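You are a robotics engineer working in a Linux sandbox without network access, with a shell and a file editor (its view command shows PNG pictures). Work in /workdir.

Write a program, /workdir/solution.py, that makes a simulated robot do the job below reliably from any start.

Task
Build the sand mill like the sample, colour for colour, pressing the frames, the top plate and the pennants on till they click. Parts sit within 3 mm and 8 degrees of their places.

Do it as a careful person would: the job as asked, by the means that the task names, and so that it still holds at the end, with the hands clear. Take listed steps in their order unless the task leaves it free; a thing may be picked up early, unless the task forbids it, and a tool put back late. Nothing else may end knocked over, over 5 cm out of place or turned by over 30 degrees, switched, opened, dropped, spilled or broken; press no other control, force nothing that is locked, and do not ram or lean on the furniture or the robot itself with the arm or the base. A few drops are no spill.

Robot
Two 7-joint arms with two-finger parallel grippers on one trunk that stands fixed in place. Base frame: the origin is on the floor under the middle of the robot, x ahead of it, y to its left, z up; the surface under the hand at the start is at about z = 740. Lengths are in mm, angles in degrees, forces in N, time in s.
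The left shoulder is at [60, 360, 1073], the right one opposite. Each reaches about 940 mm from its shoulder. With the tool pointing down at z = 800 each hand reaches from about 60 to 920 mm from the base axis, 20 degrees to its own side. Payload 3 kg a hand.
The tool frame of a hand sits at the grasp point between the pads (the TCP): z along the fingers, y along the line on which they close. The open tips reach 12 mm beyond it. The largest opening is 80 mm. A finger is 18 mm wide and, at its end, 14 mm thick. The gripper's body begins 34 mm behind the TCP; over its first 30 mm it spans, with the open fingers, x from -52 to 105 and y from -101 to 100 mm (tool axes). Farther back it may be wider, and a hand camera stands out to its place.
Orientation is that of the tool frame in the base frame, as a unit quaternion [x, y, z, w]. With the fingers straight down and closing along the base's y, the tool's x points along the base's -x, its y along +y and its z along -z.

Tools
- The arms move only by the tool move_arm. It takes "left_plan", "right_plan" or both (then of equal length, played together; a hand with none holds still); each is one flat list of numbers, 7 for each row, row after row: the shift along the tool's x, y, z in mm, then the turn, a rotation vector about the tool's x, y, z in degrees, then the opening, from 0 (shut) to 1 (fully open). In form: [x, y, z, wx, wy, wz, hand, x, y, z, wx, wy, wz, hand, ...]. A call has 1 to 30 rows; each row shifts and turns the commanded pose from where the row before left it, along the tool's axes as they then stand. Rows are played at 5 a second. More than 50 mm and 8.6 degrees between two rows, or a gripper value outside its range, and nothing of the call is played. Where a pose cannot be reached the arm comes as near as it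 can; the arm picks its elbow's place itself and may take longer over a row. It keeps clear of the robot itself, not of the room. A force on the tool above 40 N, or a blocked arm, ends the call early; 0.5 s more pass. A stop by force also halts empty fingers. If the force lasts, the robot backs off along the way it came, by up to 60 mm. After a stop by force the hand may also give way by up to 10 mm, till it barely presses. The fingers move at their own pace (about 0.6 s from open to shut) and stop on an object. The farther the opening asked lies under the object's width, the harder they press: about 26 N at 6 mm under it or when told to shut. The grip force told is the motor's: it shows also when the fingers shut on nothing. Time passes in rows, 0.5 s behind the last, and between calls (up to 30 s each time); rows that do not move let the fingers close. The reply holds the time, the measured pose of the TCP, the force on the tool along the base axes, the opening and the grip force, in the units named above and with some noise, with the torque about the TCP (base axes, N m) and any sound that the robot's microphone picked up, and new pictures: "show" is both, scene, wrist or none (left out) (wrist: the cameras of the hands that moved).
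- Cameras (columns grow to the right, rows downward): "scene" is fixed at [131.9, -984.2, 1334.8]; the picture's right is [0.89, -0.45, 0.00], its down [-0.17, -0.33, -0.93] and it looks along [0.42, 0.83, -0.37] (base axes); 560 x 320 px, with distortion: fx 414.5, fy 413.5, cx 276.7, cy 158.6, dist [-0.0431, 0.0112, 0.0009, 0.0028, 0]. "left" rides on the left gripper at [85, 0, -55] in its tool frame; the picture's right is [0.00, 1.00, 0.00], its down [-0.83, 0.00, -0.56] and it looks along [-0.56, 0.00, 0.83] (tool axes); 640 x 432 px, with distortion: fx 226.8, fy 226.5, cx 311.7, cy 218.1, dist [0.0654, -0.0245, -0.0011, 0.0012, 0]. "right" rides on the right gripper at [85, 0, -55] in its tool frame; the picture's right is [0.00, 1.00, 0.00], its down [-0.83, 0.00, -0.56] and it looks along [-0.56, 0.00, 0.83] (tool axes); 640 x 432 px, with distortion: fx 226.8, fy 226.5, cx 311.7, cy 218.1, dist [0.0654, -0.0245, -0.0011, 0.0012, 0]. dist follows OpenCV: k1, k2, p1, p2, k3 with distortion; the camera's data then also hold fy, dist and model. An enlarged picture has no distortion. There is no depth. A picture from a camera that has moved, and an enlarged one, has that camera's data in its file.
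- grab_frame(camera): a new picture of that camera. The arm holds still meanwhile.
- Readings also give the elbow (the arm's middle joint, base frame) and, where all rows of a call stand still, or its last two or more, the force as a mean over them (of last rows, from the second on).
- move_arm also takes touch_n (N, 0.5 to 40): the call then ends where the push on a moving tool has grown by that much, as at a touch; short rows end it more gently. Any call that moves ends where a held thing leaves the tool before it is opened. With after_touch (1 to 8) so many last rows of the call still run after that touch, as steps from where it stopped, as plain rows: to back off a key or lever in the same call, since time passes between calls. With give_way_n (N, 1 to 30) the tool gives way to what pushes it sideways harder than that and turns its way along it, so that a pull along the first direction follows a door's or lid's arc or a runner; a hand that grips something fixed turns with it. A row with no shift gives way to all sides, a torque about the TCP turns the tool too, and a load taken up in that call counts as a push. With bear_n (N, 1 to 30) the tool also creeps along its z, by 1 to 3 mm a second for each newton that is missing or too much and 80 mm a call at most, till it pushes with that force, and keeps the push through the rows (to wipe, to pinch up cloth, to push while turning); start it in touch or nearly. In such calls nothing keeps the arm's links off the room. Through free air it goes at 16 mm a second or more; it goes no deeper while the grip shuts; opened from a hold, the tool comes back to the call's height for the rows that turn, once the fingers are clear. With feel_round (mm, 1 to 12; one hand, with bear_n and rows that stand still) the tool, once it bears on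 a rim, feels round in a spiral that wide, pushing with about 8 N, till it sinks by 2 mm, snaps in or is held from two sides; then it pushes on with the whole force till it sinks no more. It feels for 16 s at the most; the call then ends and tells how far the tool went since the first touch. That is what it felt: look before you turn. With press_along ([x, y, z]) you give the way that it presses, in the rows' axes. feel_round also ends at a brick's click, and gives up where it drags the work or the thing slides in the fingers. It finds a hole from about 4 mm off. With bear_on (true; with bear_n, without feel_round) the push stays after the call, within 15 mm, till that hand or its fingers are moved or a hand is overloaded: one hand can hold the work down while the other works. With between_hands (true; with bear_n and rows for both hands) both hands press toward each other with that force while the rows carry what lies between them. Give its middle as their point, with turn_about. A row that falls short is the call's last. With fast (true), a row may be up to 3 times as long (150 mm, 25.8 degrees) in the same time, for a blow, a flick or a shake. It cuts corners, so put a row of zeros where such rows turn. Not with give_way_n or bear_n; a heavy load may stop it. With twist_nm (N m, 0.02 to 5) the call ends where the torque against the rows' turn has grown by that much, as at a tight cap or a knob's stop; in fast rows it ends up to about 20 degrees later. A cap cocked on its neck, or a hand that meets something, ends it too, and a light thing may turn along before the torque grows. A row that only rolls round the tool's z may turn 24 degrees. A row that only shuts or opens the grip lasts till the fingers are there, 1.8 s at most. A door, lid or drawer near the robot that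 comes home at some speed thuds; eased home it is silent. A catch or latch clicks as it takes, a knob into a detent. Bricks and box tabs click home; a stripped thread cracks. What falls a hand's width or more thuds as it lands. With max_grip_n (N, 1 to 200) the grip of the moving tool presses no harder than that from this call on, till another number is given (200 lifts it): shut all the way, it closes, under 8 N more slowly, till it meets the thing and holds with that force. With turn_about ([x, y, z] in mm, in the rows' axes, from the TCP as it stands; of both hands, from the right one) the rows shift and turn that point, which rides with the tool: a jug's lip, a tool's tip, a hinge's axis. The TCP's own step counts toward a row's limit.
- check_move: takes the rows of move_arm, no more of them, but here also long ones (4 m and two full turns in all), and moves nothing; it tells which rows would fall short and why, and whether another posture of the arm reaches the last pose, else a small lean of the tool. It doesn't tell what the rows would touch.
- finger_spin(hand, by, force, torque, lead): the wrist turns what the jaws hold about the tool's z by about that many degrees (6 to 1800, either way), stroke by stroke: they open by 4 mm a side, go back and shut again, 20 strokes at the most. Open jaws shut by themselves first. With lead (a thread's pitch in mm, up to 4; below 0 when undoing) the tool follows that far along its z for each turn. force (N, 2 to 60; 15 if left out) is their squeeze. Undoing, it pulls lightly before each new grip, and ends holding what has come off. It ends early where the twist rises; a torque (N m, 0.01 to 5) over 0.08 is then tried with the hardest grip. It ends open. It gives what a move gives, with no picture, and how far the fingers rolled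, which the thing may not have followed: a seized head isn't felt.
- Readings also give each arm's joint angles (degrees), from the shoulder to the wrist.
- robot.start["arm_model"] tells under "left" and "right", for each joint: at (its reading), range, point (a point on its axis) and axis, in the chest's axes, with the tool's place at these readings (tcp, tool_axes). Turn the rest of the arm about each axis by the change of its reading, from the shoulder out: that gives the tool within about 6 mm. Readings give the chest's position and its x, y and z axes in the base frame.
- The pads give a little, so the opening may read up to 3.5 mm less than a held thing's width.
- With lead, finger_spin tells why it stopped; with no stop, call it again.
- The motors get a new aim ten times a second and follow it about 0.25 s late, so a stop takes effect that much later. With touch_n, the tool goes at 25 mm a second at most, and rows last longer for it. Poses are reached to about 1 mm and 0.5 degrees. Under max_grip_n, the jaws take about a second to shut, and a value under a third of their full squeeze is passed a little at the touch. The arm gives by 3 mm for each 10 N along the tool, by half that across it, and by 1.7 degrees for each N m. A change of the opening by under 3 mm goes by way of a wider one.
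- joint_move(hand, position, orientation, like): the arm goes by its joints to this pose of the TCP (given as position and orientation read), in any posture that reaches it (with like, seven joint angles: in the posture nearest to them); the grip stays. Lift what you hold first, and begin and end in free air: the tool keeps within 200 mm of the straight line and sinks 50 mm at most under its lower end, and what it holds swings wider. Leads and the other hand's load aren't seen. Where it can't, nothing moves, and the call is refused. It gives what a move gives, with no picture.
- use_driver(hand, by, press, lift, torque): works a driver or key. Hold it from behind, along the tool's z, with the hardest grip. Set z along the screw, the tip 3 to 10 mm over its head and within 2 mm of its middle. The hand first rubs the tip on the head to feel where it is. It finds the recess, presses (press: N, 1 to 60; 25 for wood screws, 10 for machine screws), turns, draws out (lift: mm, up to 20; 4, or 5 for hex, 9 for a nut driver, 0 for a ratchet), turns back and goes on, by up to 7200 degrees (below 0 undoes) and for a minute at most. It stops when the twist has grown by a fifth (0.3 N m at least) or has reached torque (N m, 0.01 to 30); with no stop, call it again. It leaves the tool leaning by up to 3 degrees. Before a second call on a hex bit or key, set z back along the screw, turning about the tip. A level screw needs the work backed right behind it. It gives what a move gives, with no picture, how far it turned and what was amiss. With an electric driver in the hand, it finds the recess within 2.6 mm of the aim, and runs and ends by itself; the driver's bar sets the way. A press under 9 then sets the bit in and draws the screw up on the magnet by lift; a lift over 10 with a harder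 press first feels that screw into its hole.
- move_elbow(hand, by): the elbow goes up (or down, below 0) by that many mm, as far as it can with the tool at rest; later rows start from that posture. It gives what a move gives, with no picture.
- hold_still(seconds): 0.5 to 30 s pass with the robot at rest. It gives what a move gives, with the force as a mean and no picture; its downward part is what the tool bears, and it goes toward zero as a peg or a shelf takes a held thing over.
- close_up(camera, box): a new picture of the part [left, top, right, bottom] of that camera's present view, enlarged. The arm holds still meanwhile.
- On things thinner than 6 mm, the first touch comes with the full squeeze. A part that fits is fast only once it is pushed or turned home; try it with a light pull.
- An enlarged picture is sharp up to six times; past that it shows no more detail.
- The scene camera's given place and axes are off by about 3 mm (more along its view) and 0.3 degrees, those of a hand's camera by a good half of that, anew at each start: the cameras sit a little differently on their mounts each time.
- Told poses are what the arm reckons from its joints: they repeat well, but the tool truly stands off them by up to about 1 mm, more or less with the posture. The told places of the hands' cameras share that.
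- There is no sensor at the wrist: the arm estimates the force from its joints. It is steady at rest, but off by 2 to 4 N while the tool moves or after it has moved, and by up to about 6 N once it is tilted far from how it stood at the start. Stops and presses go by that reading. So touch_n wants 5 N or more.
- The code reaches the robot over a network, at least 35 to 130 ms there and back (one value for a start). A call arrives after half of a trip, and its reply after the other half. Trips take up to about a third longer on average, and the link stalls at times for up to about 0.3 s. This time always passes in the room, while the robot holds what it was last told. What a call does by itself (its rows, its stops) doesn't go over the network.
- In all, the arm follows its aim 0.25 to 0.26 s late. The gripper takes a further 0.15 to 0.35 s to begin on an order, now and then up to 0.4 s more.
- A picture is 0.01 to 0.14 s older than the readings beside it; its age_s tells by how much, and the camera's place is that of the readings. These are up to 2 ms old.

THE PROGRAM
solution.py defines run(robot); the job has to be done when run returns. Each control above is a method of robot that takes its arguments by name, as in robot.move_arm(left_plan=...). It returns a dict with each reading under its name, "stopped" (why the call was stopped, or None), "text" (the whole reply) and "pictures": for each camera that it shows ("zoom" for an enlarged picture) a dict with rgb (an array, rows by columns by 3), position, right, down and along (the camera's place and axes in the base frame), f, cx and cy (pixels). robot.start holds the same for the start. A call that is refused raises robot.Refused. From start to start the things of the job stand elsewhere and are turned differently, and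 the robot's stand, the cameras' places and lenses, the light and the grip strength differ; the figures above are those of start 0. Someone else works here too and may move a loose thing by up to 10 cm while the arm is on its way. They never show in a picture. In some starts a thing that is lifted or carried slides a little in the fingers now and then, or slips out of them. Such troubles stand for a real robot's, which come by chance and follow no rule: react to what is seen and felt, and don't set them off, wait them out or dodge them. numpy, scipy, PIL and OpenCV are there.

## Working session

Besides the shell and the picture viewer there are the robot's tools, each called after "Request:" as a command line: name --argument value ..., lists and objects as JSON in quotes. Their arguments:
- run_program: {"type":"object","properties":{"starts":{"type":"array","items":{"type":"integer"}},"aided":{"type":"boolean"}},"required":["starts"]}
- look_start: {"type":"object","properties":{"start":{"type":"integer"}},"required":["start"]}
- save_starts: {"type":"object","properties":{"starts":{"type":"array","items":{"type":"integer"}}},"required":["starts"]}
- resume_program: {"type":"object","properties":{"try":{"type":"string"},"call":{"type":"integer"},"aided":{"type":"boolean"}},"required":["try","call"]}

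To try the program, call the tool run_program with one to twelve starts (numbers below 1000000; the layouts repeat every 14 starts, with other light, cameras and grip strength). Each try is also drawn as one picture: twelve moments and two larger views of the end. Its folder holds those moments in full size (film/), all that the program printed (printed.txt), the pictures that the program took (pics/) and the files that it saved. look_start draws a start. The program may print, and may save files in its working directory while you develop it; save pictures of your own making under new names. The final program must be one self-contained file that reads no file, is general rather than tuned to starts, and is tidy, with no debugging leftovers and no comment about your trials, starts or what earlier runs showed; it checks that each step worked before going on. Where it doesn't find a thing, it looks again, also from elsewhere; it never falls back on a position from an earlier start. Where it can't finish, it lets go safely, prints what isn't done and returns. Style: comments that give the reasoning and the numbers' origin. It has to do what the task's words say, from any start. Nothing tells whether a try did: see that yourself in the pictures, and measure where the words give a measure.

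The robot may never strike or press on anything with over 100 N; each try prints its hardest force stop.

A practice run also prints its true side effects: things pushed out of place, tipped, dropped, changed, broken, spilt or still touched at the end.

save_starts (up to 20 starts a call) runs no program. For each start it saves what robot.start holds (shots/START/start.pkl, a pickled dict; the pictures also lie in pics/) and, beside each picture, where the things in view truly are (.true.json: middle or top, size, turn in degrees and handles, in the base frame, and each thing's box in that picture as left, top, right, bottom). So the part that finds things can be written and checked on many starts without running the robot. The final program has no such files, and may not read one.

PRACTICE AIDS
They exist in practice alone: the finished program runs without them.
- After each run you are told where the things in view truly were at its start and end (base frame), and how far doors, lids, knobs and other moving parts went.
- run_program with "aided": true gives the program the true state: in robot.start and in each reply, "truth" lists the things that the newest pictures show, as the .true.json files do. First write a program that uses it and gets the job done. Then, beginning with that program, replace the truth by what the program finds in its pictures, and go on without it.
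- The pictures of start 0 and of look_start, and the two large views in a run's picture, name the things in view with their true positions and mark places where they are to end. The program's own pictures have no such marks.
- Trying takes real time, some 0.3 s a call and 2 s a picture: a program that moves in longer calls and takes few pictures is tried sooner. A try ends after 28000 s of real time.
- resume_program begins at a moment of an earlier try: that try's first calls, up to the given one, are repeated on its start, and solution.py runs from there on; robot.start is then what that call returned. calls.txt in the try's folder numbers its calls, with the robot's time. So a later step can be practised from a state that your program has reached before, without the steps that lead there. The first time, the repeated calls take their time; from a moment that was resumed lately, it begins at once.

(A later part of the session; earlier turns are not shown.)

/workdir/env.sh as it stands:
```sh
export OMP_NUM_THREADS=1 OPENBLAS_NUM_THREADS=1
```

Request:
run_program --starts '[400,401,402,403,404,405,406,407,408,409,410,411]'

```text
start 400: the program ran to its end; ended at 869 s after 671 calls; force stops 0; side effects: none; picture: runs/051_start400/film.png
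truly, at the start (base frame, mm): white catch pan middle [586.0, 50.0, 759.0], turned 1.0 degrees; purple pail middle [559.0, 11.0, 755.0], turned -100.0 degrees; yellow mill wheel middle [717.0, 308.0, 770.0], turned -90.0 degrees; pink mill wheel middle [642.0, 318.0, 770.0], turned -38.0 degrees; orange mill wheel middle [692.0, 197.0, 770.0], turned -80.0 degrees; yellow hopper middle [710.0, -178.0, 772.0], turned -82.0 degrees; green sieve middle [805.0, 103.0, 760.0], turned 2.0 degrees; blue frame middle [829.0, 7.0, 781.0], turned -5.0 degrees; red frame middle [794.0, 215.0, 781.0], turned 71.0 degrees; green frame middle [817.0, 318.0, 781.0], turned 91.0 degrees; white top plate middle [630.0, 165.0, 761.0], turned -90.0 degrees; red pennant middle [566.0, 146.0, 770.0], turned -28.0 degrees; red pennant middle [587.0, -143.0, 770.0], turned -36.0 degrees; sample mill middle [793.0, -111.0, 878.0], turned -90.0 degrees; paddle wheel axle middle [675.0, -309.0, 770.0], turned -90.0 degrees; teal mill foot middle [715.0, 79.0, 767.0], turned -90.0 degrees
truly, at the end (base frame, mm): white catch pan middle [715.0, 100.0, 765.0], turned -90.0 degrees; purple pail middle [714.0, 36.0, 771.0], turned 42.0 degrees; yellow mill wheel middle [714.0, 100.0, 805.0], turned -90.0 degrees; pink mill wheel middle [715.0, 100.0, 857.0], turned -90.0 degrees; orange mill wheel middle [715.0, 101.0, 909.0], turned -89.0 degrees; yellow hopper middle [715.0, 101.0, 952.0], turned -83.0 degrees; green sieve middle [715.0, 101.0, 974.0], turned -14.0 degrees; blue frame middle [714.0, 100.0, 805.0], turned 90.0 degrees; red frame middle [714.0, 100.0, 857.0], turned 90.0 degrees; green frame middle [714.0, 100.0, 909.0], turned 90.0 degrees; white top plate middle [714.0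, 100.0, 941.0], turned -90.0 degrees; red pennant middle [715.0, 49.0, 973.0], turned -89.0 degrees; red pennant middle [714.0, 137.0, 973.0], turned -90.0 degrees
purple pail: out of reach
The sand mill is built.

start 401: the program ran to its end; ended at 759 s after 628 calls; force stops 0; side effects: none; picture: runs/051_start401/film.png
truly, at the start (base frame, mm): white catch pan middle [630.0, -145.0, 760.0], turned -2.0 degrees; purple pail middle [595.0, -222.0, 766.0], turned 47.0 degrees; yellow mill wheel middle [717.0, 108.0, 770.0], turned -90.0 degrees; pink mill wheel middle [625.0, 148.0, 770.0], turned 11.0 degrees; orange mill wheel middle [717.0, 8.0, 770.0], turned -90.0 degrees; yellow hopper middle [642.0, -294.0, 772.0], turned 5.0 degrees; green sieve middle [704.0, -267.0, 760.0], turned 36.0 degrees; blue frame middle [843.0, 3.0, 781.0], turned 107.0 degrees; red frame middle [865.0, -143.0, 776.0], turned -88.0 degrees; green frame middle [805.0, 108.0, 781.0], turned -87.0 degrees; white top plate middle [630.0, -35.0, 761.0], turned -90.0 degrees; red pennant middle [782.0, -198.0, 782.0], turned -17.0 degrees; red pennant middle [595.0, -377.0, 782.0], turned 152.0 degrees; sample mill middle [793.0, -311.0, 878.0], turned -90.0 degrees; paddle wheel axle middle [675.0, -509.0, 770.0], turned -90.0 degrees; teal mill foot middle [715.0, -121.0, 767.0], turned -90.0 degrees
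truly, at the end (base frame, mm): white catch pan middle [715.0, -100.0, 765.0], turned 91.0 degrees; purple pail middle [716.0, -163.0, 771.0], turned 48.0 degrees; yellow mill wheel middle [715.0, -101.0, 805.0], turned -90.0 degrees; pink mill wheel middle [716.0, -99.0, 857.0], turned 90.0 degrees; orange mill wheel middle [716.0, -99.0, 909.0], turned -90.0 degrees; yellow hopper middle [716.0, -100.0, 952.0], turned 5.0 degrees; green sieve middle [717.0, -100.0, 974.0], turned 72.0 degrees; blue frame middle [715.0, -100.0, 805.0], turned 90.0 degrees; red frame middle [715.0, -100.0, 857.0], turned 90.0 degrees; green frame middle [715.0, -100.0, 909.0], turned -90.0 degrees; white top plate middle [715.0, -100.0, 941.0], turned -90.0 degrees; red pennant middle [715.0, -151.0, 973.0], turned -90.0 degrees; red pennant middle [715.0, -63.0, 973.0], turned -92.0 degrees
white pan: stopped in row 8 (right hand): the held thing left the tool; the commanded pose is now the measured one
pink wheel: it has moved
The sand mill is built.

start 402: the program ran to its end; ended at 659 s after 565 calls; force stops 0; side effects: none; picture: runs/051_start402/film.png
truly, at the start (base frame, mm): white catch pan middle [630.0, 5.0, 760.0], turned -2.0 degrees; purple pail middle [572.0, -86.0, 754.0], turned 22.0 degrees; yellow mill wheel middle [690.0, 294.0, 769.0], turned 82.0 degrees; pink mill wheel middle [634.0, 235.0, 770.0], turned -90.0 degrees; orange mill wheel middle [717.0, 158.0, 770.0], turned -90.0 degrees; yellow hopper middle [690.0, -202.0, 773.0], turned -90.0 degrees; green sieve middle [689.0, -113.0, 760.0], turned -150.0 degrees; blue frame middle [817.0, 122.0, 781.0], turned -59.0 degrees; red frame middle [823.0, 4.0, 781.0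], turned -2.0 degrees; green frame middle [854.0, 299.0, 777.0], turned 15.0 degrees; white top plate middle [630.0, 115.0, 761.0], turned -90.0 degrees; red pennant middle [562.0, -30.0, 770.0], turned -76.0 degrees; red pennant middle [783.0, -53.0, 782.0], turned 143.0 degrees; sample mill middle [793.0, -161.0, 878.0], turned -90.0 degrees; teal mill foot middle [715.0, 29.0, 767.0], turned -90.0 degrees; mill work board middle [717.0, 30.0, 751.0], turned -90.0 degrees
truly, at the end (base frame, mm): white catch pan middle [715.0, 49.0, 765.0], turned -90.0 degrees; purple pail middle [715.0, -15.0, 771.0], turned 22.0 degrees; yellow mill wheel middle [716.0, 50.0, 805.0], turned 90.0 degrees; pink mill wheel middle [715.0, 49.0, 857.0], turned -90.0 degrees; orange mill wheel middle [715.0, 50.0, 909.0], turned -90.0 degrees; yellow hopper middle [716.0, 50.0, 952.0], turned -90.0 degrees; green sieve middle [716.0, 49.0, 974.0], turned -106.0 degrees; blue frame middle [715.0, 50.0, 805.0], turned -90.0 degrees; red frame middle [715.0, 50.0, 857.0], turned 90.0 degrees; green frame middle [715.0, 50.0, 909.0], turned -90.0 degrees; white top plate middle [715.0, 50.0, 941.0], turned -90.0 degrees; red pennant middle [715.0, -1.0, 973.0], turned -90.0 degrees; red pennant middle [715.0, 87.0, 973.0], turned -90.0 degrees
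The sand mill is built.

start 403: the program ran to its end; ended at 695 s after 567 calls; force stops 0; side effects: none; picture: runs/051_start403/film.png
truly, at the start (base frame, mm): white catch pan middle [605.0, -88.0, 760.0], turned -25.0 degrees; purple pail middle [575.0, -192.0, 754.0], turned -13.0 degrees; yellow mill wheel middle [773.0, 208.0, 770.0], turned -74.0 degrees; pink mill wheel middle [609.0, 209.0, 770.0], turned -140.0 degrees; orange mill wheel middle [717.0, 108.0, 770.0], turned -90.0 degrees; yellow hopper middle [690.0, -252.0, 773.0], turned -90.0 degrees; green sieve middle [682.0, -157.0, 760.0], turned -90.0 degrees; blue frame middle [805.0, 105.0, 781.0], turned -93.0 degrees; red frame middle [854.0, 13.0, 780.0], turned 158.0 degrees; green frame middle [868.0, 195.0, 779.0], turned 100.0 degrees; white top plate middle [601.0, 83.0, 761.0], turned -122.0 degrees; red pennant middle [620.0, -192.0, 782.0], turned -90.0 degrees; red pennant middle [601.0, -262.0, 782.0], turned 57.0 degrees; sample mill middle [793.0, -211.0, 878.0], turned -90.0 degrees; paddle wheel axle middle [675.0, -409.0, 770.0], turned -90.0 degrees; steel weight middle [645.0, -518.0, 757.0], turned -86.0 degrees
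truly, at the end (base frame, mm): white catch pan middle [716.0, -1.0, 765.0], turned -90.0 degrees; purple pail middle [716.0, -65.0, 771.0], turned -59.0 degrees; yellow mill wheel middle [716.0, -2.0, 805.0], turned -90.0 degrees; pink mill wheel middle [716.0, 0.0, 857.0], turned -90.0 degrees; orange mill wheel middle [716.0, 0.0, 909.0], turned -89.0 degrees; yellow hopper middle [715.0, -1.0, 952.0], turned -90.0 degrees; green sieve middle [715.0, -1.0, 974.0], turned -75.0 degrees; blue frame middle [716.0, -1.0, 805.0], turned -90.0 degrees; red frame middle [716.0, -1.0, 857.0], turned 90.0 degrees; green frame middle [716.0, -1.0, 909.0], turned 90.0 degrees; white top plate middle [716.0, -1.0, 941.0], turned 90.0 degrees; red pennant middle [715.0, 36.0, 973.0], turned -91.0 degrees; red pennant middle [716.0, -52.0, 973.0], turned -90.0 degrees
The sand mill is built.

start 404: the program ran to its end; ended at 774 s after 624 calls; force stops 0; side effects: none; picture: runs/051_start404/film.png
truly, at the start (base frame, mm): white catch pan middle [599.0, 62.0, 760.0], turned 13.0 degrees; purple pail middle [601.0, -69.0, 766.0], turned -3.0 degrees; yellow mill wheel middle [717.0, 308.0, 770.0], turned -90.0 degrees; pink mill wheel middle [611.0, 319.0, 770.0], turned -114.0 degrees; orange mill wheel middle [717.0, 208.0, 770.0], turned -90.0 degrees; yellow hopper middle [690.0, -152.0, 773.0], turned -90.0 degrees; green sieve middle [670.0, -79.0, 760.0], turned -3.0 degrees; blue frame middle [802.0, 156.0, 781.0], turned 72.0 degrees; red frame middle [861.0, 58.0, 778.0], turned 107.0 degrees; green frame middle [809.0, 333.0, 781.0], turned 79.0 degrees; white top plate middle [629.0, 201.0, 761.0], turned -6.0 degrees; red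 pennant middle [698.0, -16.0, 782.0], turned 167.0 degrees; red pennant middle [617.0, -228.0, 763.0], turned 140.0 degrees; sample mill middle [793.0, -111.0, 878.0], turned -90.0 degrees; paddle wheel axle middle [675.0, -309.0, 770.0], turned -90.0 degrees; teal mill foot middle [715.0, 79.0, 767.0], turned -90.0 degrees
truly, at the end (base frame, mm): white catch pan middle [715.0, 100.0, 765.0], turned -90.0 degrees; purple pail middle [715.0, 35.0, 771.0], turned -3.0 degrees; yellow mill wheel middle [715.0, 100.0, 805.0], turned -90.0 degrees; pink mill wheel middle [715.0, 99.0, 857.0], turned -90.0 degrees; orange mill wheel middle [715.0, 99.0, 909.0], turned -89.0 degrees; yellow hopper middle [714.0, 99.0, 952.0], turned -90.0 degrees; green sieve middle [715.0, 99.0, 974.0], turned 8.0 degrees; blue frame middle [715.0, 99.0, 805.0], turned 90.0 degrees; red frame middle [715.0, 99.0, 857.0], turned 90.0 degrees; green frame middle [715.0, 99.0, 909.0], turned 90.0 degrees; white top plate middle [715.0, 99.0, 941.0], turned -90.0 degrees; red pennant middle [715.0, 48.0, 973.0], turned -90.0 degrees; red pennant middle [715.0, 136.0, 973.0], turned -89.0 degrees
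green sieve: it has moved
The sand mill is built.

start 405: the program ran to its end; ended at 784 s after 618 calls; force stops 0; side effects: none; picture: runs/051_start405/film.png
truly, at the start (base frame, mm): white catch pan middle [673.0, -35.0, 760.0], turned -56.0 degrees; purple pail middle [654.0, -138.0, 766.0], turned 36.0 degrees; yellow mill wheel middle [767.0, 208.0, 770.0], turned -90.0 degrees; pink mill wheel middle [684.0, 185.0, 770.0], turned -90.0 degrees; orange mill wheel middle [787.0, 115.0, 770.0], turned 106.0 degrees; yellow hopper middle [740.0, -252.0, 773.0], turned -90.0 degrees; green sieve middle [761.0, -139.0, 760.0], turned -93.0 degrees; blue frame middle [894.0, 94.0, 781.0], turned -61.0 degrees; red frame middle [876.0, -71.0, 781.0], turned -116.0 degrees; green frame middle [907.0, 181.0, 779.0], turned 3.0 degrees; white top plate middle [680.0, 65.0, 761.0], turned -90.0 degrees; red pennant middle [614.0, -230.0, 770.0], turned 138.0 degrees; red pennant middle [654.0, -298.0, 782.0], turned -172.0 degrees; paddle wheel axle middle [725.0, -409.0, 770.0], turned -90.0 degrees; sample mill middle [843.0, -211.0, 878.0], turned -90.0 degrees; steel weight middle [695.0, -518.0, 757.0], turned -86.0 degrees
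truly, at the end (base frame, mm): white catch pan middle [765.0, 2.0, 765.0], turned -90.0 degrees; purple pail middle [766.0, -63.0, 771.0], turned 37.0 degrees; yellow mill wheel middle [766.0, 0.0, 805.0], turned -90.0 degrees; pink mill wheel middle [766.0, 0.0, 857.0], turned -90.0 degrees; orange mill wheel middle [765.0, 1.0, 909.0], turned 90.0 degrees; yellow hopper middle [766.0, 1.0, 952.0], turned -91.0 degrees; green sieve middle [766.0, 0.0, 974.0], turned -63.0 degrees; blue frame middle [766.0, 1.0, 805.0], turned -90.0 degrees; red frame middle [766.0, 1.0, 857.0], turned -90.0 degrees; green frame middle [766.0, 1.0, 909.0], turned -90.0 degrees; white top plate middle [766.0, 1.0, 941.0], turned -89.0 degrees; red pennant middle [765.0, 38.0, 973.0], turned -90.0 degrees; red pennant middle [766.0, -50.0, 973.0], turned -90.0 degrees
The sand mill is built.

start 406: the program ran to its end; ended at 816 s after 626 calls; force stops 0; side effects: none; picture: runs/051_start406/film.png
truly, at the start (base frame, mm): white catch pan middle [632.0, 7.0, 758.0], turned 154.0 degrees; purple pail middle [623.0, -82.0, 759.0], turned -141.0 degrees; yellow mill wheel middle [767.0, 258.0, 770.0], turned -90.0 degrees; pink mill wheel middle [678.0, 269.0, 770.0], turned 143.0 degrees; orange mill wheel middle [767.0, 158.0, 770.0], turned -90.0 degrees; yellow hopper middle [740.0, -202.0, 773.0], turned -90.0 degrees; green sieve middle [711.0, -124.0, 760.0], turned -159.0 degrees; blue frame middle [865.0, 148.0, 781.0], turned 100.0 degrees; red frame middle [885.0, 27.0, 781.0], turned 32.0 degrees; green frame middle [911.0, 252.0, 777.0], turned 93.0 degrees; white top plate middle [680.0, 115.0, 761.0], turned -90.0 degrees; red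 pennant middle [618.0, -135.0, 770.0], turned 87.0 degrees; red pennant middle [650.0, -227.0, 782.0], turned -50.0 degrees; paddle wheel axle middle [725.0, -359.0, 770.0], turned -90.0 degrees; teal mill foot middle [765.0, 29.0, 767.0], turned -90.0 degrees; mill work board middle [768.0, 30.0, 751.0], turned -90.0 degrees
truly, at the end (base frame, mm): white catch pan middle [766.0, 49.0, 765.0], turned -90.0 degrees; purple pail middle [766.0, -15.0, 771.0], turned -60.0 degrees; yellow mill wheel middle [766.0, 49.0, 805.0], turned -90.0 degrees; pink mill wheel middle [766.0, 49.0, 857.0], turned 90.0 degrees; orange mill wheel middle [766.0, 50.0, 909.0], turned 90.0 degrees; yellow hopper middle [765.0, 50.0, 952.0], turned -75.0 degrees; green sieve middle [765.0, 49.0, 974.0], turned -84.0 degrees; blue frame middle [766.0, 49.0, 805.0], turned 90.0 degrees; red frame middle [766.0, 49.0, 857.0], turned 90.0 degrees; green frame middle [766.0, 49.0, 909.0], turned 90.0 degrees; white top plate middle [766.0, 49.0, 941.0], turned 90.0 degrees; red pennant middle [766.0, -2.0, 973.0], turned -89.0 degrees; red pennant middle [766.0, 86.0, 973.0], turned -90.0 degrees
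blue frame: stopped in row 4 (left hand): the held thing left the tool; the commanded pose is now the measured one
The sand mill is built.

start 407: the program ran to its end; ended at 654 s after 545 calls; force stops 0; side effects: none; picture: runs/051_start407/film.png
truly, at the start (base frame, mm): white catch pan middle [580.0, -147.0, 757.0], turned -99.0 degrees; purple pail middle [648.0, -171.0, 766.0], turned 89.0 degrees; yellow mill wheel middle [717.0, 108.0, 770.0], turned -90.0 degrees; pink mill wheel middle [601.0, 127.0, 770.0], turned 113.0 degrees; orange mill wheel middle [717.0, 8.0, 770.0], turned -90.0 degrees; yellow hopper middle [654.0, -354.0, 772.0], turned -88.0 degrees; green sieve middle [682.0, -257.0, 760.0], turned -90.0 degrees; blue frame middle [843.0, 17.0, 781.0], turned -64.0 degrees; red frame middle [814.0, -153.0, 781.0], turned 103.0 degrees; green frame middle [834.0, 134.0, 781.0], turned -129.0 degrees; white top plate middle [621.0, 16.0, 761.0], turned 31.0 degrees; red pennant middle [589.0, -264.0, 782.0], turned -151.0 degrees; red pennant middle [571.0, -364.0, 770.0], turned 157.0 degrees; teal mill foot middle [715.0, -121.0, 767.0], turned -90.0 degrees; mill work board middle [718.0, -120.0, 751.0], turned -90.0 degrees; sample mill middle [793.0, -311.0, 878.0], turned -90.0 degrees
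truly, at the end (base frame, mm): white catch pan middle [716.0, -100.0, 765.0], turned -90.0 degrees; purple pail middle [716.0, -163.0, 771.0], turned 90.0 degrees; yellow mill wheel middle [716.0, -99.0, 805.0], turned -90.0 degrees; pink mill wheel middle [716.0, -100.0, 857.0], turned 90.0 degrees; orange mill wheel middle [715.0, -100.0, 909.0], turned -90.0 degrees; yellow hopper middle [715.0, -100.0, 952.0], turned -88.0 degrees; green sieve middle [716.0, -99.0, 974.0], turned -90.0 degrees; blue frame middle [716.0, -100.0, 805.0], turned -90.0 degrees; red frame middle [716.0, -100.0, 857.0], turned 90.0 degrees; green frame middle [716.0, -100.0, 909.0], turned -90.0 degrees; white top plate middle [716.0, -100.0, 941.0], turned -90.0 degrees; red pennant middle [716.0, -151.0, 973.0], turned -90.0 degrees; red pennant middle [716.0, -63.0, 973.0], turned -91.0 degrees
The sand mill is built.

start 408: the program ran to its end; ended at 766 s after 628 calls; force stops 0; side effects: none; picture: runs/051_start408/film.png
truly, at the start (base frame, mm): white catch pan middle [598.0, -43.0, 760.0], turned 38.0 degrees; purple pail middle [566.0, -142.0, 754.0], turned 21.0 degrees; yellow mill wheel middle [717.0, 208.0, 770.0], turned -90.0 degrees; pink mill wheel middle [634.0, 185.0, 770.0], turned -90.0 degrees; orange mill wheel middle [717.0, 108.0, 770.0], turned -90.0 degrees; yellow hopper middle [690.0, -252.0, 773.0], turned -90.0 degrees; green sieve middle [682.0, -157.0, 760.0], turned -90.0 degrees; blue frame middle [844.0, 108.0, 781.0], turned -150.0 degrees; red frame middle [812.0, 0.0, 781.0], turned -90.0 degrees; green frame middle [790.0, 221.0, 781.0], turned -30.0 degrees; white top plate middle [630.0, 65.0, 761.0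], turned -90.0 degrees; red pennant middle [834.0, -83.0, 782.0], turned -16.0 degrees; red pennant middle [620.0, -255.0, 782.0], turned -90.0 degrees; paddle wheel axle middle [675.0, -409.0, 770.0], turned -90.0 degrees; sample mill middle [793.0, -211.0, 878.0], turned -90.0 degrees; steel weight middle [645.0, -518.0, 757.0], turned -86.0 degrees
truly, at the end (base frame, mm): white catch pan middle [715.0, 0.0, 765.0], turned 90.0 degrees; purple pail middle [715.0, -63.0, 771.0], turned 21.0 degrees; yellow mill wheel middle [715.0, 1.0, 805.0], turned -90.0 degrees; pink mill wheel middle [715.0, 2.0, 857.0], turned -90.0 degrees; orange mill wheel middle [716.0, 0.0, 909.0], turned -90.0 degrees; yellow hopper middle [716.0, 1.0, 952.0], turned -90.0 degrees; green sieve middle [716.0, 2.0, 974.0], turned -75.0 degrees; blue frame middle [716.0, 0.0, 805.0], turned 90.0 degrees; red frame middle [716.0, 0.0, 857.0], turned 90.0 degrees; green frame middle [716.0, 0.0, 909.0], turned -90.0 degrees; white top plate middle [716.0, 0.0, 941.0], turned -90.0 degrees; red pennant middle [715.0, -51.0, 973.0], turned -91.0 degrees; red pennant middle [716.0, 37.0, 973.0], turned -91.0 degrees
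red pennant: it has slipped too far in the fingers
The sand mill is built.

start 409: the program ran to its end; ended at 688 s after 584 calls; force stops 0; side effects: none; picture: runs/051_start409/film.png
truly, at the start (base frame, mm): white catch pan middle [585.0, -133.0, 759.0], turned -122.0 degrees; purple pail middle [571.0, 66.0, 754.0], turned -19.0 degrees; yellow mill wheel middle [717.0, 208.0, 770.0], turned -90.0 degrees; pink mill wheel middle [617.0, 243.0, 770.0], turned -45.0 degrees; orange mill wheel middle [717.0, 108.0, 770.0], turned -90.0 degrees; yellow hopper middle [690.0, -252.0, 773.0], turned -90.0 degrees; green sieve middle [701.0, -126.0, 760.0], turned 0.0 degrees; blue frame middle [834.0, 115.0, 781.0], turned -145.0 degrees; red frame middle [861.0, -10.0, 777.0], turned 82.0 degrees; green frame middle [837.0, 226.0, 781.0], turned -75.0 degrees; white top plate middle [630.0, 65.0, 761.0], turned -90.0 degrees; red pennant middle [796.0, -106.0, 782.0], turned 62.0 degrees; red pennant middle [607.0, -249.0, 782.0], turned 9.0 degrees; sample mill middle [793.0, -211.0, 878.0], turned -90.0 degrees; paddle wheel axle middle [675.0, -409.0, 770.0], turned -90.0 degrees; teal mill foot middle [715.0, -21.0, 767.0], turned -90.0 degrees
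truly, at the end (base frame, mm): white catch pan middle [716.0, 0.0, 765.0], turned -90.0 degrees; purple pail middle [715.0, -64.0, 771.0], turned 25.0 degrees; yellow mill wheel middle [715.0, 0.0, 805.0], turned -90.0 degrees; pink mill wheel middle [716.0, 0.0, 857.0], turned -90.0 degrees; orange mill wheel middle [716.0, 1.0, 909.0], turned -91.0 degrees; yellow hopper middle [716.0, 0.0, 952.0], turned -90.0 degrees; green sieve middle [717.0, 0.0, 974.0], turned 105.0 degrees; blue frame middle [716.0, 0.0, 805.0], turned 90.0 degrees; red frame middle [716.0, 0.0, 857.0], turned 90.0 degrees; green frame middle [716.0, 0.0, 909.0], turned -90.0 degrees; white top plate middle [716.0, 0.0, 941.0], turned -90.0 degrees; red pennant middle [715.0, -51.0, 973.0], turned -90.0 degrees; red pennant middle [716.0, 37.0, 973.0], turned -91.0 degrees
white pan: it has moved
The sand mill is built.

start 410: the program ran to its end; ended at 620 s after 558 calls; force stops 0; side effects: none; picture: runs/051_start410/film.png
truly, at the start (base frame, mm): white catch pan middle [600.0, -166.0, 760.0], turned -45.0 degrees; purple pail middle [502.0, -117.0, 754.0], turned -54.0 degrees; yellow mill wheel middle [502.0, 88.0, 770.0], turned -45.0 degrees; pink mill wheel middle [374.0, -9.0, 758.0], turned -56.0 degrees; orange mill wheel middle [572.0, 18.0, 770.0], turned -45.0 degrees; yellow hopper middle [807.0, -256.0, 773.0], turned -45.0 degrees; green sieve middle [745.0, -190.0, 760.0], turned 140.0 degrees; blue frame middle [637.0, 84.0, 776.0], turned 131.0 degrees; red frame middle [774.0, -9.0, 781.0], turned 143.0 degrees; green frame middle [548.0, 167.0, 781.0], turned -72.0 degrees; white top plate middle [541.0, -75.0, 761.0], turned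 -45.0 degrees; red pennant middle [750.0, -327.0, 782.0], turned 135.0 degrees; red pennant middle [679.0, -220.0, 782.0], turned -39.0 degrees; teal mill foot middle [662.0, -75.0, 767.0], turned -45.0 degrees; mill work board middle [663.0, -73.0, 751.0], turned -45.0 degrees; sample mill middle [852.0, -155.0, 878.0], turned -45.0 degrees
truly, at the end (base frame, mm): white catch pan middle [647.0, -61.0, 765.0], turned -44.0 degrees; purple pail middle [693.0, -106.0, 771.0], turned -10.0 degrees; yellow mill wheel middle [647.0, -60.0, 805.0], turned -45.0 degrees; pink mill wheel middle [648.0, -61.0, 857.0], turned -45.0 degrees; orange mill wheel middle [647.0, -61.0, 909.0], turned -45.0 degrees; yellow hopper middle [647.0, -61.0, 952.0], turned -45.0 degrees; green sieve middle [647.0, -62.0, 974.0], turned -159.0 degrees; blue frame middle [647.0, -61.0, 805.0], turned -45.0 degrees; red frame middle [647.0, -61.0, 857.0], turned 135.0 degrees; green frame middle [647.0, -61.0, 909.0], turned -45.0 degrees; white top plate middle [647.0, -61.0, 941.0], turned -45.0 degrees; red pennant middle [621.0, -35.0, 973.0], turned -46.0 degrees; red pennant middle [683.0, -97.0, 973.0], turned -44.0 degrees
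The sand mill is built.

start 411: the program ran to its end; ended at 801 s after 637 calls; force stops 0; side effects: none; picture: runs/051_start411/film.png
truly, at the start (base frame, mm): white catch pan middle [630.0, -95.0, 760.0], turned -2.0 degrees; purple pail middle [874.0, -138.0, 754.0], turned -46.0 degrees; yellow mill wheel middle [717.0, 158.0, 770.0], turned -90.0 degrees; pink mill wheel middle [639.0, 191.0, 770.0], turned -92.0 degrees; orange mill wheel middle [717.0, 58.0, 770.0], turned -90.0 degrees; yellow hopper middle [690.0, -302.0, 773.0], turned -90.0 degrees; green sieve middle [682.0, -207.0, 760.0], turned -90.0 degrees; blue frame middle [854.0, 72.0, 779.0], turned 168.0 degrees; red frame middle [794.0, -99.0, 781.0], turned -93.0 degrees; green frame middle [789.0, 152.0, 781.0], turned 92.0 degrees; white top plate middle [630.0, 15.0, 761.0], turned -90.0 degrees; red pennant middle [575.0, -92.0, 770.0], turned -61.0 degrees; red pennant middle [605.0, -331.0, 782.0], turned 141.0 degrees; sample mill middle [793.0, -261.0, 878.0], turned -90.0 degrees; teal mill foot middle [715.0, -71.0, 767.0], turned -90.0 degrees; mill work board middle [717.0, -70.0, 751.0], turned -90.0 degrees
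truly, at the end (base frame, mm): white catch pan middle [716.0, -50.0, 765.0], turned 90.0 degrees; purple pail middle [715.0, -113.0, 771.0], turned 33.0 degrees; yellow mill wheel middle [716.0, -49.0, 805.0], turned -90.0 degrees; pink mill wheel middle [716.0, -50.0, 857.0], turned -90.0 degrees; orange mill wheel middle [715.0, -50.0, 909.0], turned -90.0 degrees; yellow hopper middle [716.0, -50.0, 952.0], turned -90.0 degrees; green sieve middle [716.0, -50.0, 974.0], turned -75.0 degrees; blue frame middle [716.0, -50.0, 805.0], turned 90.0 degrees; red frame middle [716.0, -50.0, 857.0], turned -90.0 degrees; green frame middle [716.0, -50.0, 909.0], turned 90.0 degrees; white top plate middle [716.0, -50.0, 941.0], turned -90.0 degrees; red pennant middle [716.0, -101.0, 973.0], turned -89.0 degrees; red pennant middle [716.0, -13.0, 973.0], turned -90.0 degrees
The sand mill is built.
```

```bash
cd /workdir && ls runs/051_start400 && for s in $(seq 400 411); do echo -n "$s: "; grep -c -i "click" runs/051_start$s/calls.txt; done; head -c 1500 runs/051_start400/calls.txt
```

```text
calls.txt
film
film.png
pics
printed.txt
solution.py
400: 0
401: 0
402: 0
403: 0
404: 0
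405: 0
406: 0
407: 0
408: 0
409: 0
410: 0
411: 0
1 0.1 s close_up
2 0.2 s close_up
3 0.4 s close_up
4 0.5 s close_up
5 1.1 s close_up
6 1.9 s close_up
7 2.5 s close_up
8 2.7 s close_up
9 3.3 s close_up
10 4.0 s close_up
11 7.0 s move_arm
12 7.1 s close_up
13 9.9 s move_arm
14 10.1 s close_up
15 13.7 s move_arm
16 14.9 s move_arm
17 15.1 s close_up
18 16.6 s move_arm
19 16.8 s close_up
20 18.8 s close_up
21 21.4 s close_up
22 23.6 s close_up
23 25.8 s close_up
24 27.5 s close_up
25 29.3 s close_up
26 33.1 s close_up
27 36.2 s close_up
28 45.1 s close_up
29 54.2 s move_arm
30 54.3 s close_up
31 55.5 s close_up
32 57.0 s close_up
33 58.4 s close_up
34 64.2 s close_up
35 69.1 s close_up
36 83.2 s move_arm
37 83.3 s close_up
38 83.5 s close_up
39 83.7 s close_up
40 85.3 s close_up
41 87.2 s close_up
42 93.5 s move_arm
43 95.0 s move_arm
44 95.1 s check_move
45 99.7 s move_arm
46 102.1 s move_arm
47 103.0 s move_elbow
48 103.2 s close_up
49 104.0 s move_arm
50 106.1 s move_arm
51 106.9 s move_arm
52 108.1 s move_arm
53 109.5 s move_arm
54 109.7 s close_up
55 111.7 s move_arm
56 113.1 s move_elbow
57 113.2 s close_up
58 115.3 s move_arm
59 116.5 s move_arm
60 117.9 s move_arm
61 119.2 s move_arm
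62 119.4 s close_up
63 123.3 s move_arm
64 126.2 s move_arm
65 126.3 s check_move
66 129.9 s move_arm
67 131.8 s move_arm
68 131.9 s close_up
69 132.9 s move_arm
70 134.8 s move_arm
71 135.6 s move_arm
72 137.5 s move_arm
73 138.9 s move_arm
74 139.0 s close_up
75 142.4 s move_arm
76 143.5 s move_elbow
77 144.7 s move_arm
78 144.8 s close_
```

View /workdir/runs/051_start408/film.png

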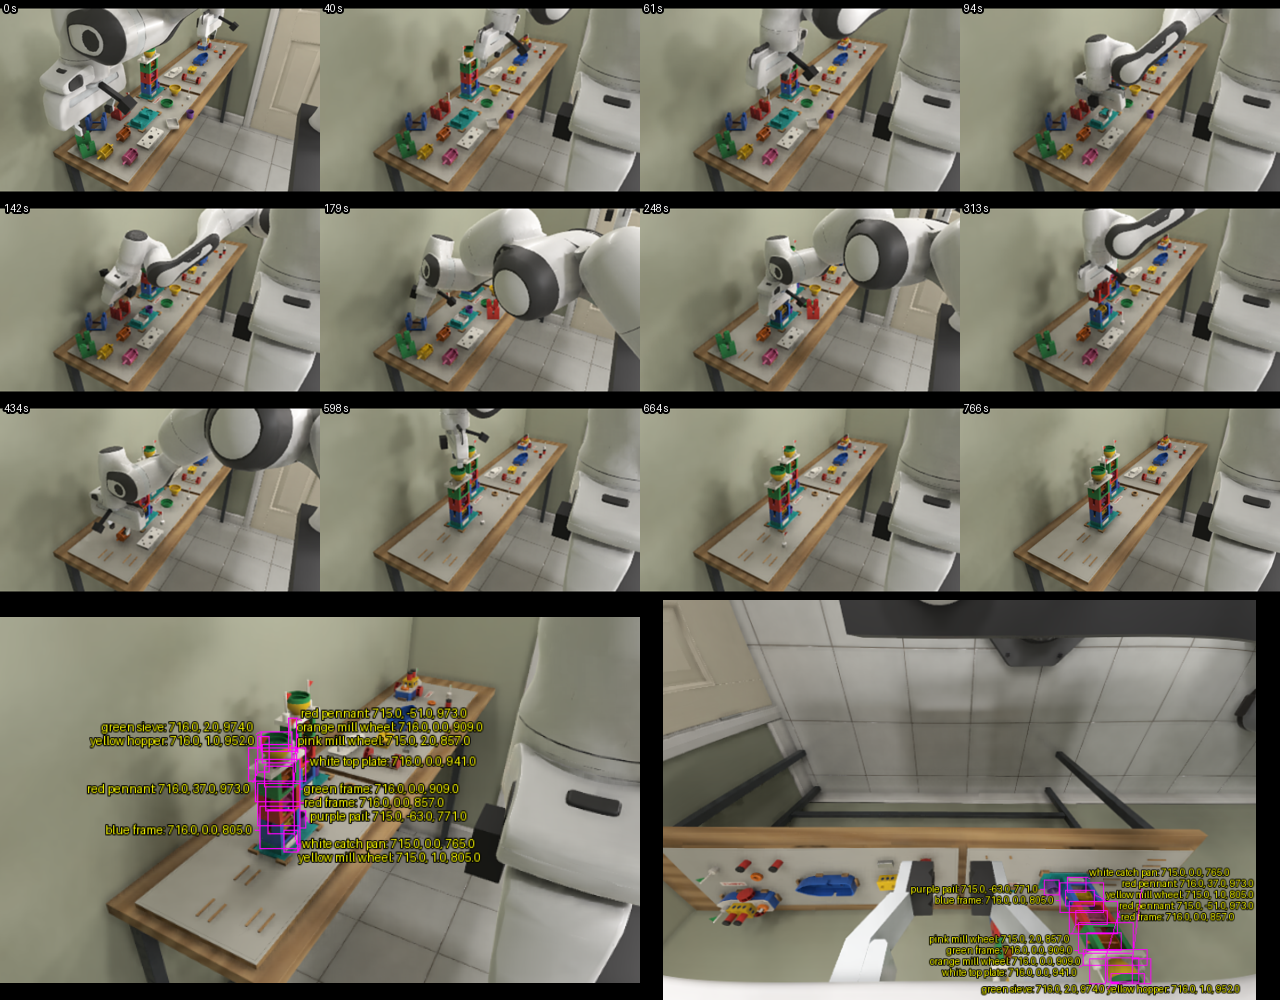

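```bash
cd /workdir && . ./env.sh && ls runs/051_start401/film && ls runs/051_start401/pics | tail -6 && cmp solution.py runs/051_start411/solution.py && echo same && grep -n -i -E "earlier|trial|layout|\bstarts?\b|\bruns?\b|practice|TODO|XXX" solution.py; grep -n "^import\|^from" solution.py; sed -n 1,45p solution.py; sed -n 2185,2215p solution.py; sed -n 2290,2454p solution.py
```

```text
00_0s.png
01_40s.png
02_70s.png
03_108s.png
04_135s.png
05_189s.png
06_237s.png
07_325s.png
08_404s.png
09_556s.png
10_653s.png
11_759s.png
675_zoom.json
675_zoom.png
676_zoom.json
676_zoom.png
677_zoom.json
677_zoom.png
same
127:    """A turned body; the (radius, height) profile runs up the outside, then down the inside."""
195:        edges = []                                   # start, end, normals of the two faces
213:        start, end, self.face_a, self.face_b = np.repeat(edges, count, axis=0).transpose(1, 0, 2)
214:        self.corner = start + share[:, None] * (end - start)
215:        self.tangent = unit(end - start)
857:    """The pose T, put right by those earlier (view, pose) that show the part in the same place.
979:        self.reading = dict(robot.start)
980:        self.lens = robot.start['pictures'][side]
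986:        model = robot.start['arm_model'][side]
987:        self.shoulder_in_base = np.add(robot.start['chest position'], model['point'][1])
1087:        """Asks the robot about a run of poses; gives the index of the first that it cannot reach."""
1274:    """Splits a way so that, with each piece at its greatest needed height, it runs lowest."""
2444:def run(robot):
10:import collections
11:import contextlib
12:import functools
13:import itertools
14:import re
16:import cv2
17:import numpy as np
18:from scipy.ndimage import maximum_filter1d
19:from scipy.spatial import ConvexHull, Delaunay
20:from scipy.spatial.transform import Rotation
"""Builds the toy sand mill like its sample.

Every part is found by fitting a small solid model to the hand cameras' pictures.  A grasp is then
chosen that suits both the place where the part lies and its seat on the mill; where there is none,
the part is first set down on a free spot in a better pose.  Before a part is seated, it and the mill
are measured again with the same camera, so that slips in the fingers and camera errors cancel.

Lengths are in mm, angles in degrees, forces in N.  Poses are 4 x 4 matrices.
"""
import collections
import contextlib
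import functools
import itertools
import re

import cv2
import numpy as np
from scipy.ndimage import maximum_filter1d
from scipy.spatial import ConvexHull, Delaunay
from scipy.spatial.transform import Rotation

# ----------------------------------------------------------------------------------------------
# Poses
# ----------------------------------------------------------------------------------------------

X, Y, Z = np.eye(3)


def pose(rotation=None, position=(0, 0, 0)):
    T = np.eye(4)
    if rotation is not None:
        T[:3, :3] = rotation
    T[:3, 3] = position
    return T


def shift(*vector):
    return pose(position=np.ravel(vector))


def rotation_by(vector):
    """Rotation matrix of a rotation vector in radians."""
    return cv2.Rodrigues(np.asarray(vector, float))[0]


        self.measure_held()

    def let_go(self, lift=None):
        """Opens the fingers and draws them away; the part is taken to stay where it is."""
        arm, part, width = self.arm, self.load, self.arm.gap
        play = 2.5 if by_rim(part.kind, width) or not self.holding() else Relief(self.things()).play(arm.tool, width)
        part.pose, self.load = arm.tool @ self.held, None
        part.last_seen = part.pose[:3, 3]
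        arm.open_to(width + 2 * play)
        arm.go(shift(lift) @ arm.tool if lift is not None
               else hover_over(arm.tool, Relief(self.things()), width, *part.thing), step=15)

    def times_heard(self, sound):
        return sum(arm.heard.count(sound) for arm in self.arms)

    def joints_open(self):
        """How many of the joints that were pressed are open now, by the sounds of their shutting and opening."""
        return sum(p.pressed for p in self.parts) - self.times_heard('snap') + self.times_heard('pop')

    def feel_down(self, kind, target):
        """Takes the held part down into its seat, but not so far that it clicks; says whether it got in."""
        arm, inside = self.arm, kind.inside
        arm.go(raised(target, kind.entry + 7), step=15, touch_n=10)
        while True:
            aside, above = (arm.tool - target)[:2, 3], (arm.tool - target)[2, 3]
            if arm.lag > (1.3 if above < inside else 2) or above < (inside if kind.clicks else -4):
                return above < inside
            # The arm stops up to 1 mm beside its aim; that is made up for as long as the part has play.
            free = (1, 1) if above > kind.entry + 1 else (kind is WHEEL, 0)
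            arm.nudge(*(-0.7 * aside * free), -np.clip(above / 6, 1 if kind.clicks else 1.2, 2.5))

                return True
        return False

    def press(self, part):
        """Presses on a part with the fingertips.  Were it gripped, its jump at the click could jerk the
        joints below open."""
        presses, relief, options = presses_of(part.kind), self.relief_for(part), []
        for arm in self.arms:
            tools, cost = (a[0] for a in presses.costs(relief, arm, part.kind, [part.pose]))
            options += [(cost[i, k] + presses.dislikes[k] + norm(turn_between(arm.tool, tools[i, k])) / 100
                         + (arm is not self.arm), arm, raised(tools[i, k], 30), presses.widths[k])
                        for i, k in np.ndindex(cost.shape)]
        hover = self.reach(options)
        self.arm.go(raised(hover, -20), step=15, touch_n=10)
        self.arm.go(raised(hover, -25))
        part.pressed |= self.bear_down(part.kind is not PENNANT) or self.joints_open() < 0
        self.arm.go(hover, step=15)

    def press_from_front(self, part):
        """Presses on a part that is built over: a frame gripped by its walls, the plate on its ends."""
        relief, options = Relief(self.things()), []
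        points = [(0, -25, 28)] if part.kind is PLATE else [(0, -22, 15), (0, -22, 41)]
        for arm, point, side, lean in itertools.product(self.arms, points, SIDES, (60, 71)):
            tool = part.pose @ hand_pose(point, 90 * side, lean * side)
            if relief.depth(tool[None], arm.body, 0)[0] < 0:
                before = shift(0, -45, 0) @ tool
                options.append((relief.costs(arm, before[None], 70)[0], arm, before, WIDEST))
        before = self.reach(options)
        arm, tool = self.arm, shift(0, 45, 0) @ before
        arm.go(tool, step=10, touch_n=10)
        if part.kind is FRAME:
            arm.open_to(0)
        self.bear_down(False)
        arm.go(arm.tool)
        arm.open_to(WIDEST)
        arm.go(tool, before, step=10)

    def shut_joints(self):
        """A joint that has popped open clicks again only under a push on its own part, so all are tried."""
        for part in self.parts:
            if part.pressed and self.joints_open() > 0:
                self.attempt(part, self.press if part is self.top() or part.kind is PENNANT
                             else self.press_from_front)

    def set_down(self, part, put, held):
        self.travel(put)
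        self.measure_held()
        tool = put @ held @ inv(alike(part.kind, self.held, held))
        hand = np.vstack([self.arm.body, finger_points(self.arm.gap + 2 * TIGHT_PLAY)])
        relief = Relief(self.things())
        if relief.depth(tool[None], hand, 0)[0] > 8:  # it has slipped, and the hand cannot make up for that
            tool = put
        points = np.vstack([hand, apply(self.held, part.kind.shape.hull)])
        tool = raised(tool, min(40, relief.depth(tool[None], points, 0)[0] + 0.5))
        with contextlib.suppress(Touch):             # on a free spot, that is the board
            self.arm.go(raised(tool, 6), step=15, touch_n=10)
            self.arm.go(tool, step=3)
        self.let_go()
        self.measure(part)

    def carry_out(self, part, move):
        self.failed.append(move.pick)                # till it has worked
        self.pick_up(part, move)
        self.failed[-1] = move.put
        if move.seats:
            self.seat(part, move)
        else:
            part.shifted_from.append(move.pick @ move.held)
            self.set_down(part, move.put, move.held)
        self.failed.pop()

    def recover(self):
        """Lifts the hand clear and empties it, on a free spot if it still holds something."""
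        arm, part, relief = self.arm, self.load, Relief(self.things())
        arm.wait(1)
        arm.play([T for T in (raised(arm.tool, height) for height in (10, 20, 30))
                  if relief.depth(T[None], arm.body, 0, PLATE_Z - 6)[0] < 10] or [arm.tool])
        if self.holding():
            grasp = Grasps([(inv(self.held), arm.gap, 0)])
            for goals, later in self.places_aside(part, arm.tool[:3, 3]):
                puts, cost = grasp.costs(relief, arm, part.kind, goals)
                for k in cheapest((cost + later[:, None, None]).ravel(), 3):
                    if self.holding():
                        with contextlib.suppress(Trouble):
                            return self.set_down(part, puts.reshape(-1, 4, 4)[k], self.held)
        if self.load:
            part.last_seen, self.load = arm.tool[:3, 3], None
            arm.open_to(arm.gap + 10)

    # The whole job

    def attempt(self, part, step):
        """Does one step with a part; if it goes wrong, leaves the hand empty and clear."""
        try:
            step(part)
            return True
        except Trouble as trouble:
            print(f'{part}: {trouble}')
            part.troubles[str(trouble)] += 1
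            with contextlib.suppress(Trouble):
                self.recover()
            return False

    def advance(self, part):
        if part.pose is None:
            self.search(part)
        if not part.done and close_to(part.kind, part.pose, part.place, 2.5, 5):   # it has fallen into place
            part.done, part.pose = True, part.place if part.kind.axis is None else part.pose
        if not part.done:
            self.carry_out(*self.next_move(part))
        elif not part.finished:
            self.press(part)
            if not part.pressed:
                raise Trouble('it did not click')

    def inspect(self):
        """Looks whether the parts that lie open on the mill have stayed there.  Says whether all have."""
        built_on = [p.base for p in self.parts if p.done and p.kind.clicks]
        lying = [p for p in self.parts
                 if p.done and not p.pressed and not (p.kind in (PAN, WHEEL) and p.base in built_on)]
        with contextlib.suppress(Trouble):
            self.go_to_lookout(BEFORE_MILL)
            for part in lying:
                with contextlib.suppress(Trouble):
                    self.check(part, 6, 12)          # from so far off, only a knock shows
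        return all(p.done for p in lying)

    def next_part(self):
        return next((p for p in self.parts if p.base.done and not p.finished and not p.given_up), None)

    def build(self):
        self.find_foot()
        self.survey()
        for part in self.parts:
            if part.pose is None:
                self.attempt(part, self.search)
        pops = 0
        for _ in range(150):
            part = self.next_part()
            if part is None and self.inspect():
                break
            if part and not self.attempt(part, self.advance):
                self.look_round(part)
                self.inspect()
            while pops < min(20, self.times_heard('pop')):
                pops = self.times_heard('pop')
                self.shut_joints()
        self.use(None)

    def left_undone(self):
        return ([f'the {p} is not {"pressed home" if p.done else "in its place"}' for p in self.parts if not p.finished]
                + ['a joint of the tower has popped open'] * (self.joints_open() > 0))


def run(robot):
    builder = Builder(robot)
    try:
        builder.build()
    except (Trouble, robot.Refused) as trouble:
        print('Stopped:', trouble)
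        if builder.arm:
            with contextlib.suppress(Trouble, robot.Refused):
                builder.recover()
    undone = builder.left_undone()
    print('Not done: ' + '; '.join(undone) if undone else 'The sand mill is built.')
```

```bash
cd /workdir && . ./env.sh && python3 - <<'E'
import glob, cv2, numpy as np
tiles=[]
for s in range(400,412):
    f=sorted(glob.glob(f'runs/051_start{s}/film/*.png'))[-1]
    im=cv2.imread(f)
    im=cv2.resize(im,(560,320))
    cv2.putText(im,str(s),(5,20),0,0.7,(0,255,255),2)
    tiles.append(im)
cv2.imwrite('/tmp/ends051.png',np.vstack([np.hstack(tiles[i:i+3]) for i in range(0,12,3)]))
E
cat runs/051_start4*/printed.txt | sort | uniq -c
```

```text
     12 The sand mill is built.
      1 blue frame: stopped in row 4 (left hand): the held thing left the tool; the commanded pose is now the measured one
      1 green sieve: it has moved
      1 pink wheel: it has moved
      1 purple pail: out of reach
      1 red pennant: it has slipped too far in the fingers
      1 white pan: it has moved
      1 white pan: stopped in row 8 (right hand): the held thing left the tool; the commanded pose is now the measured one
```

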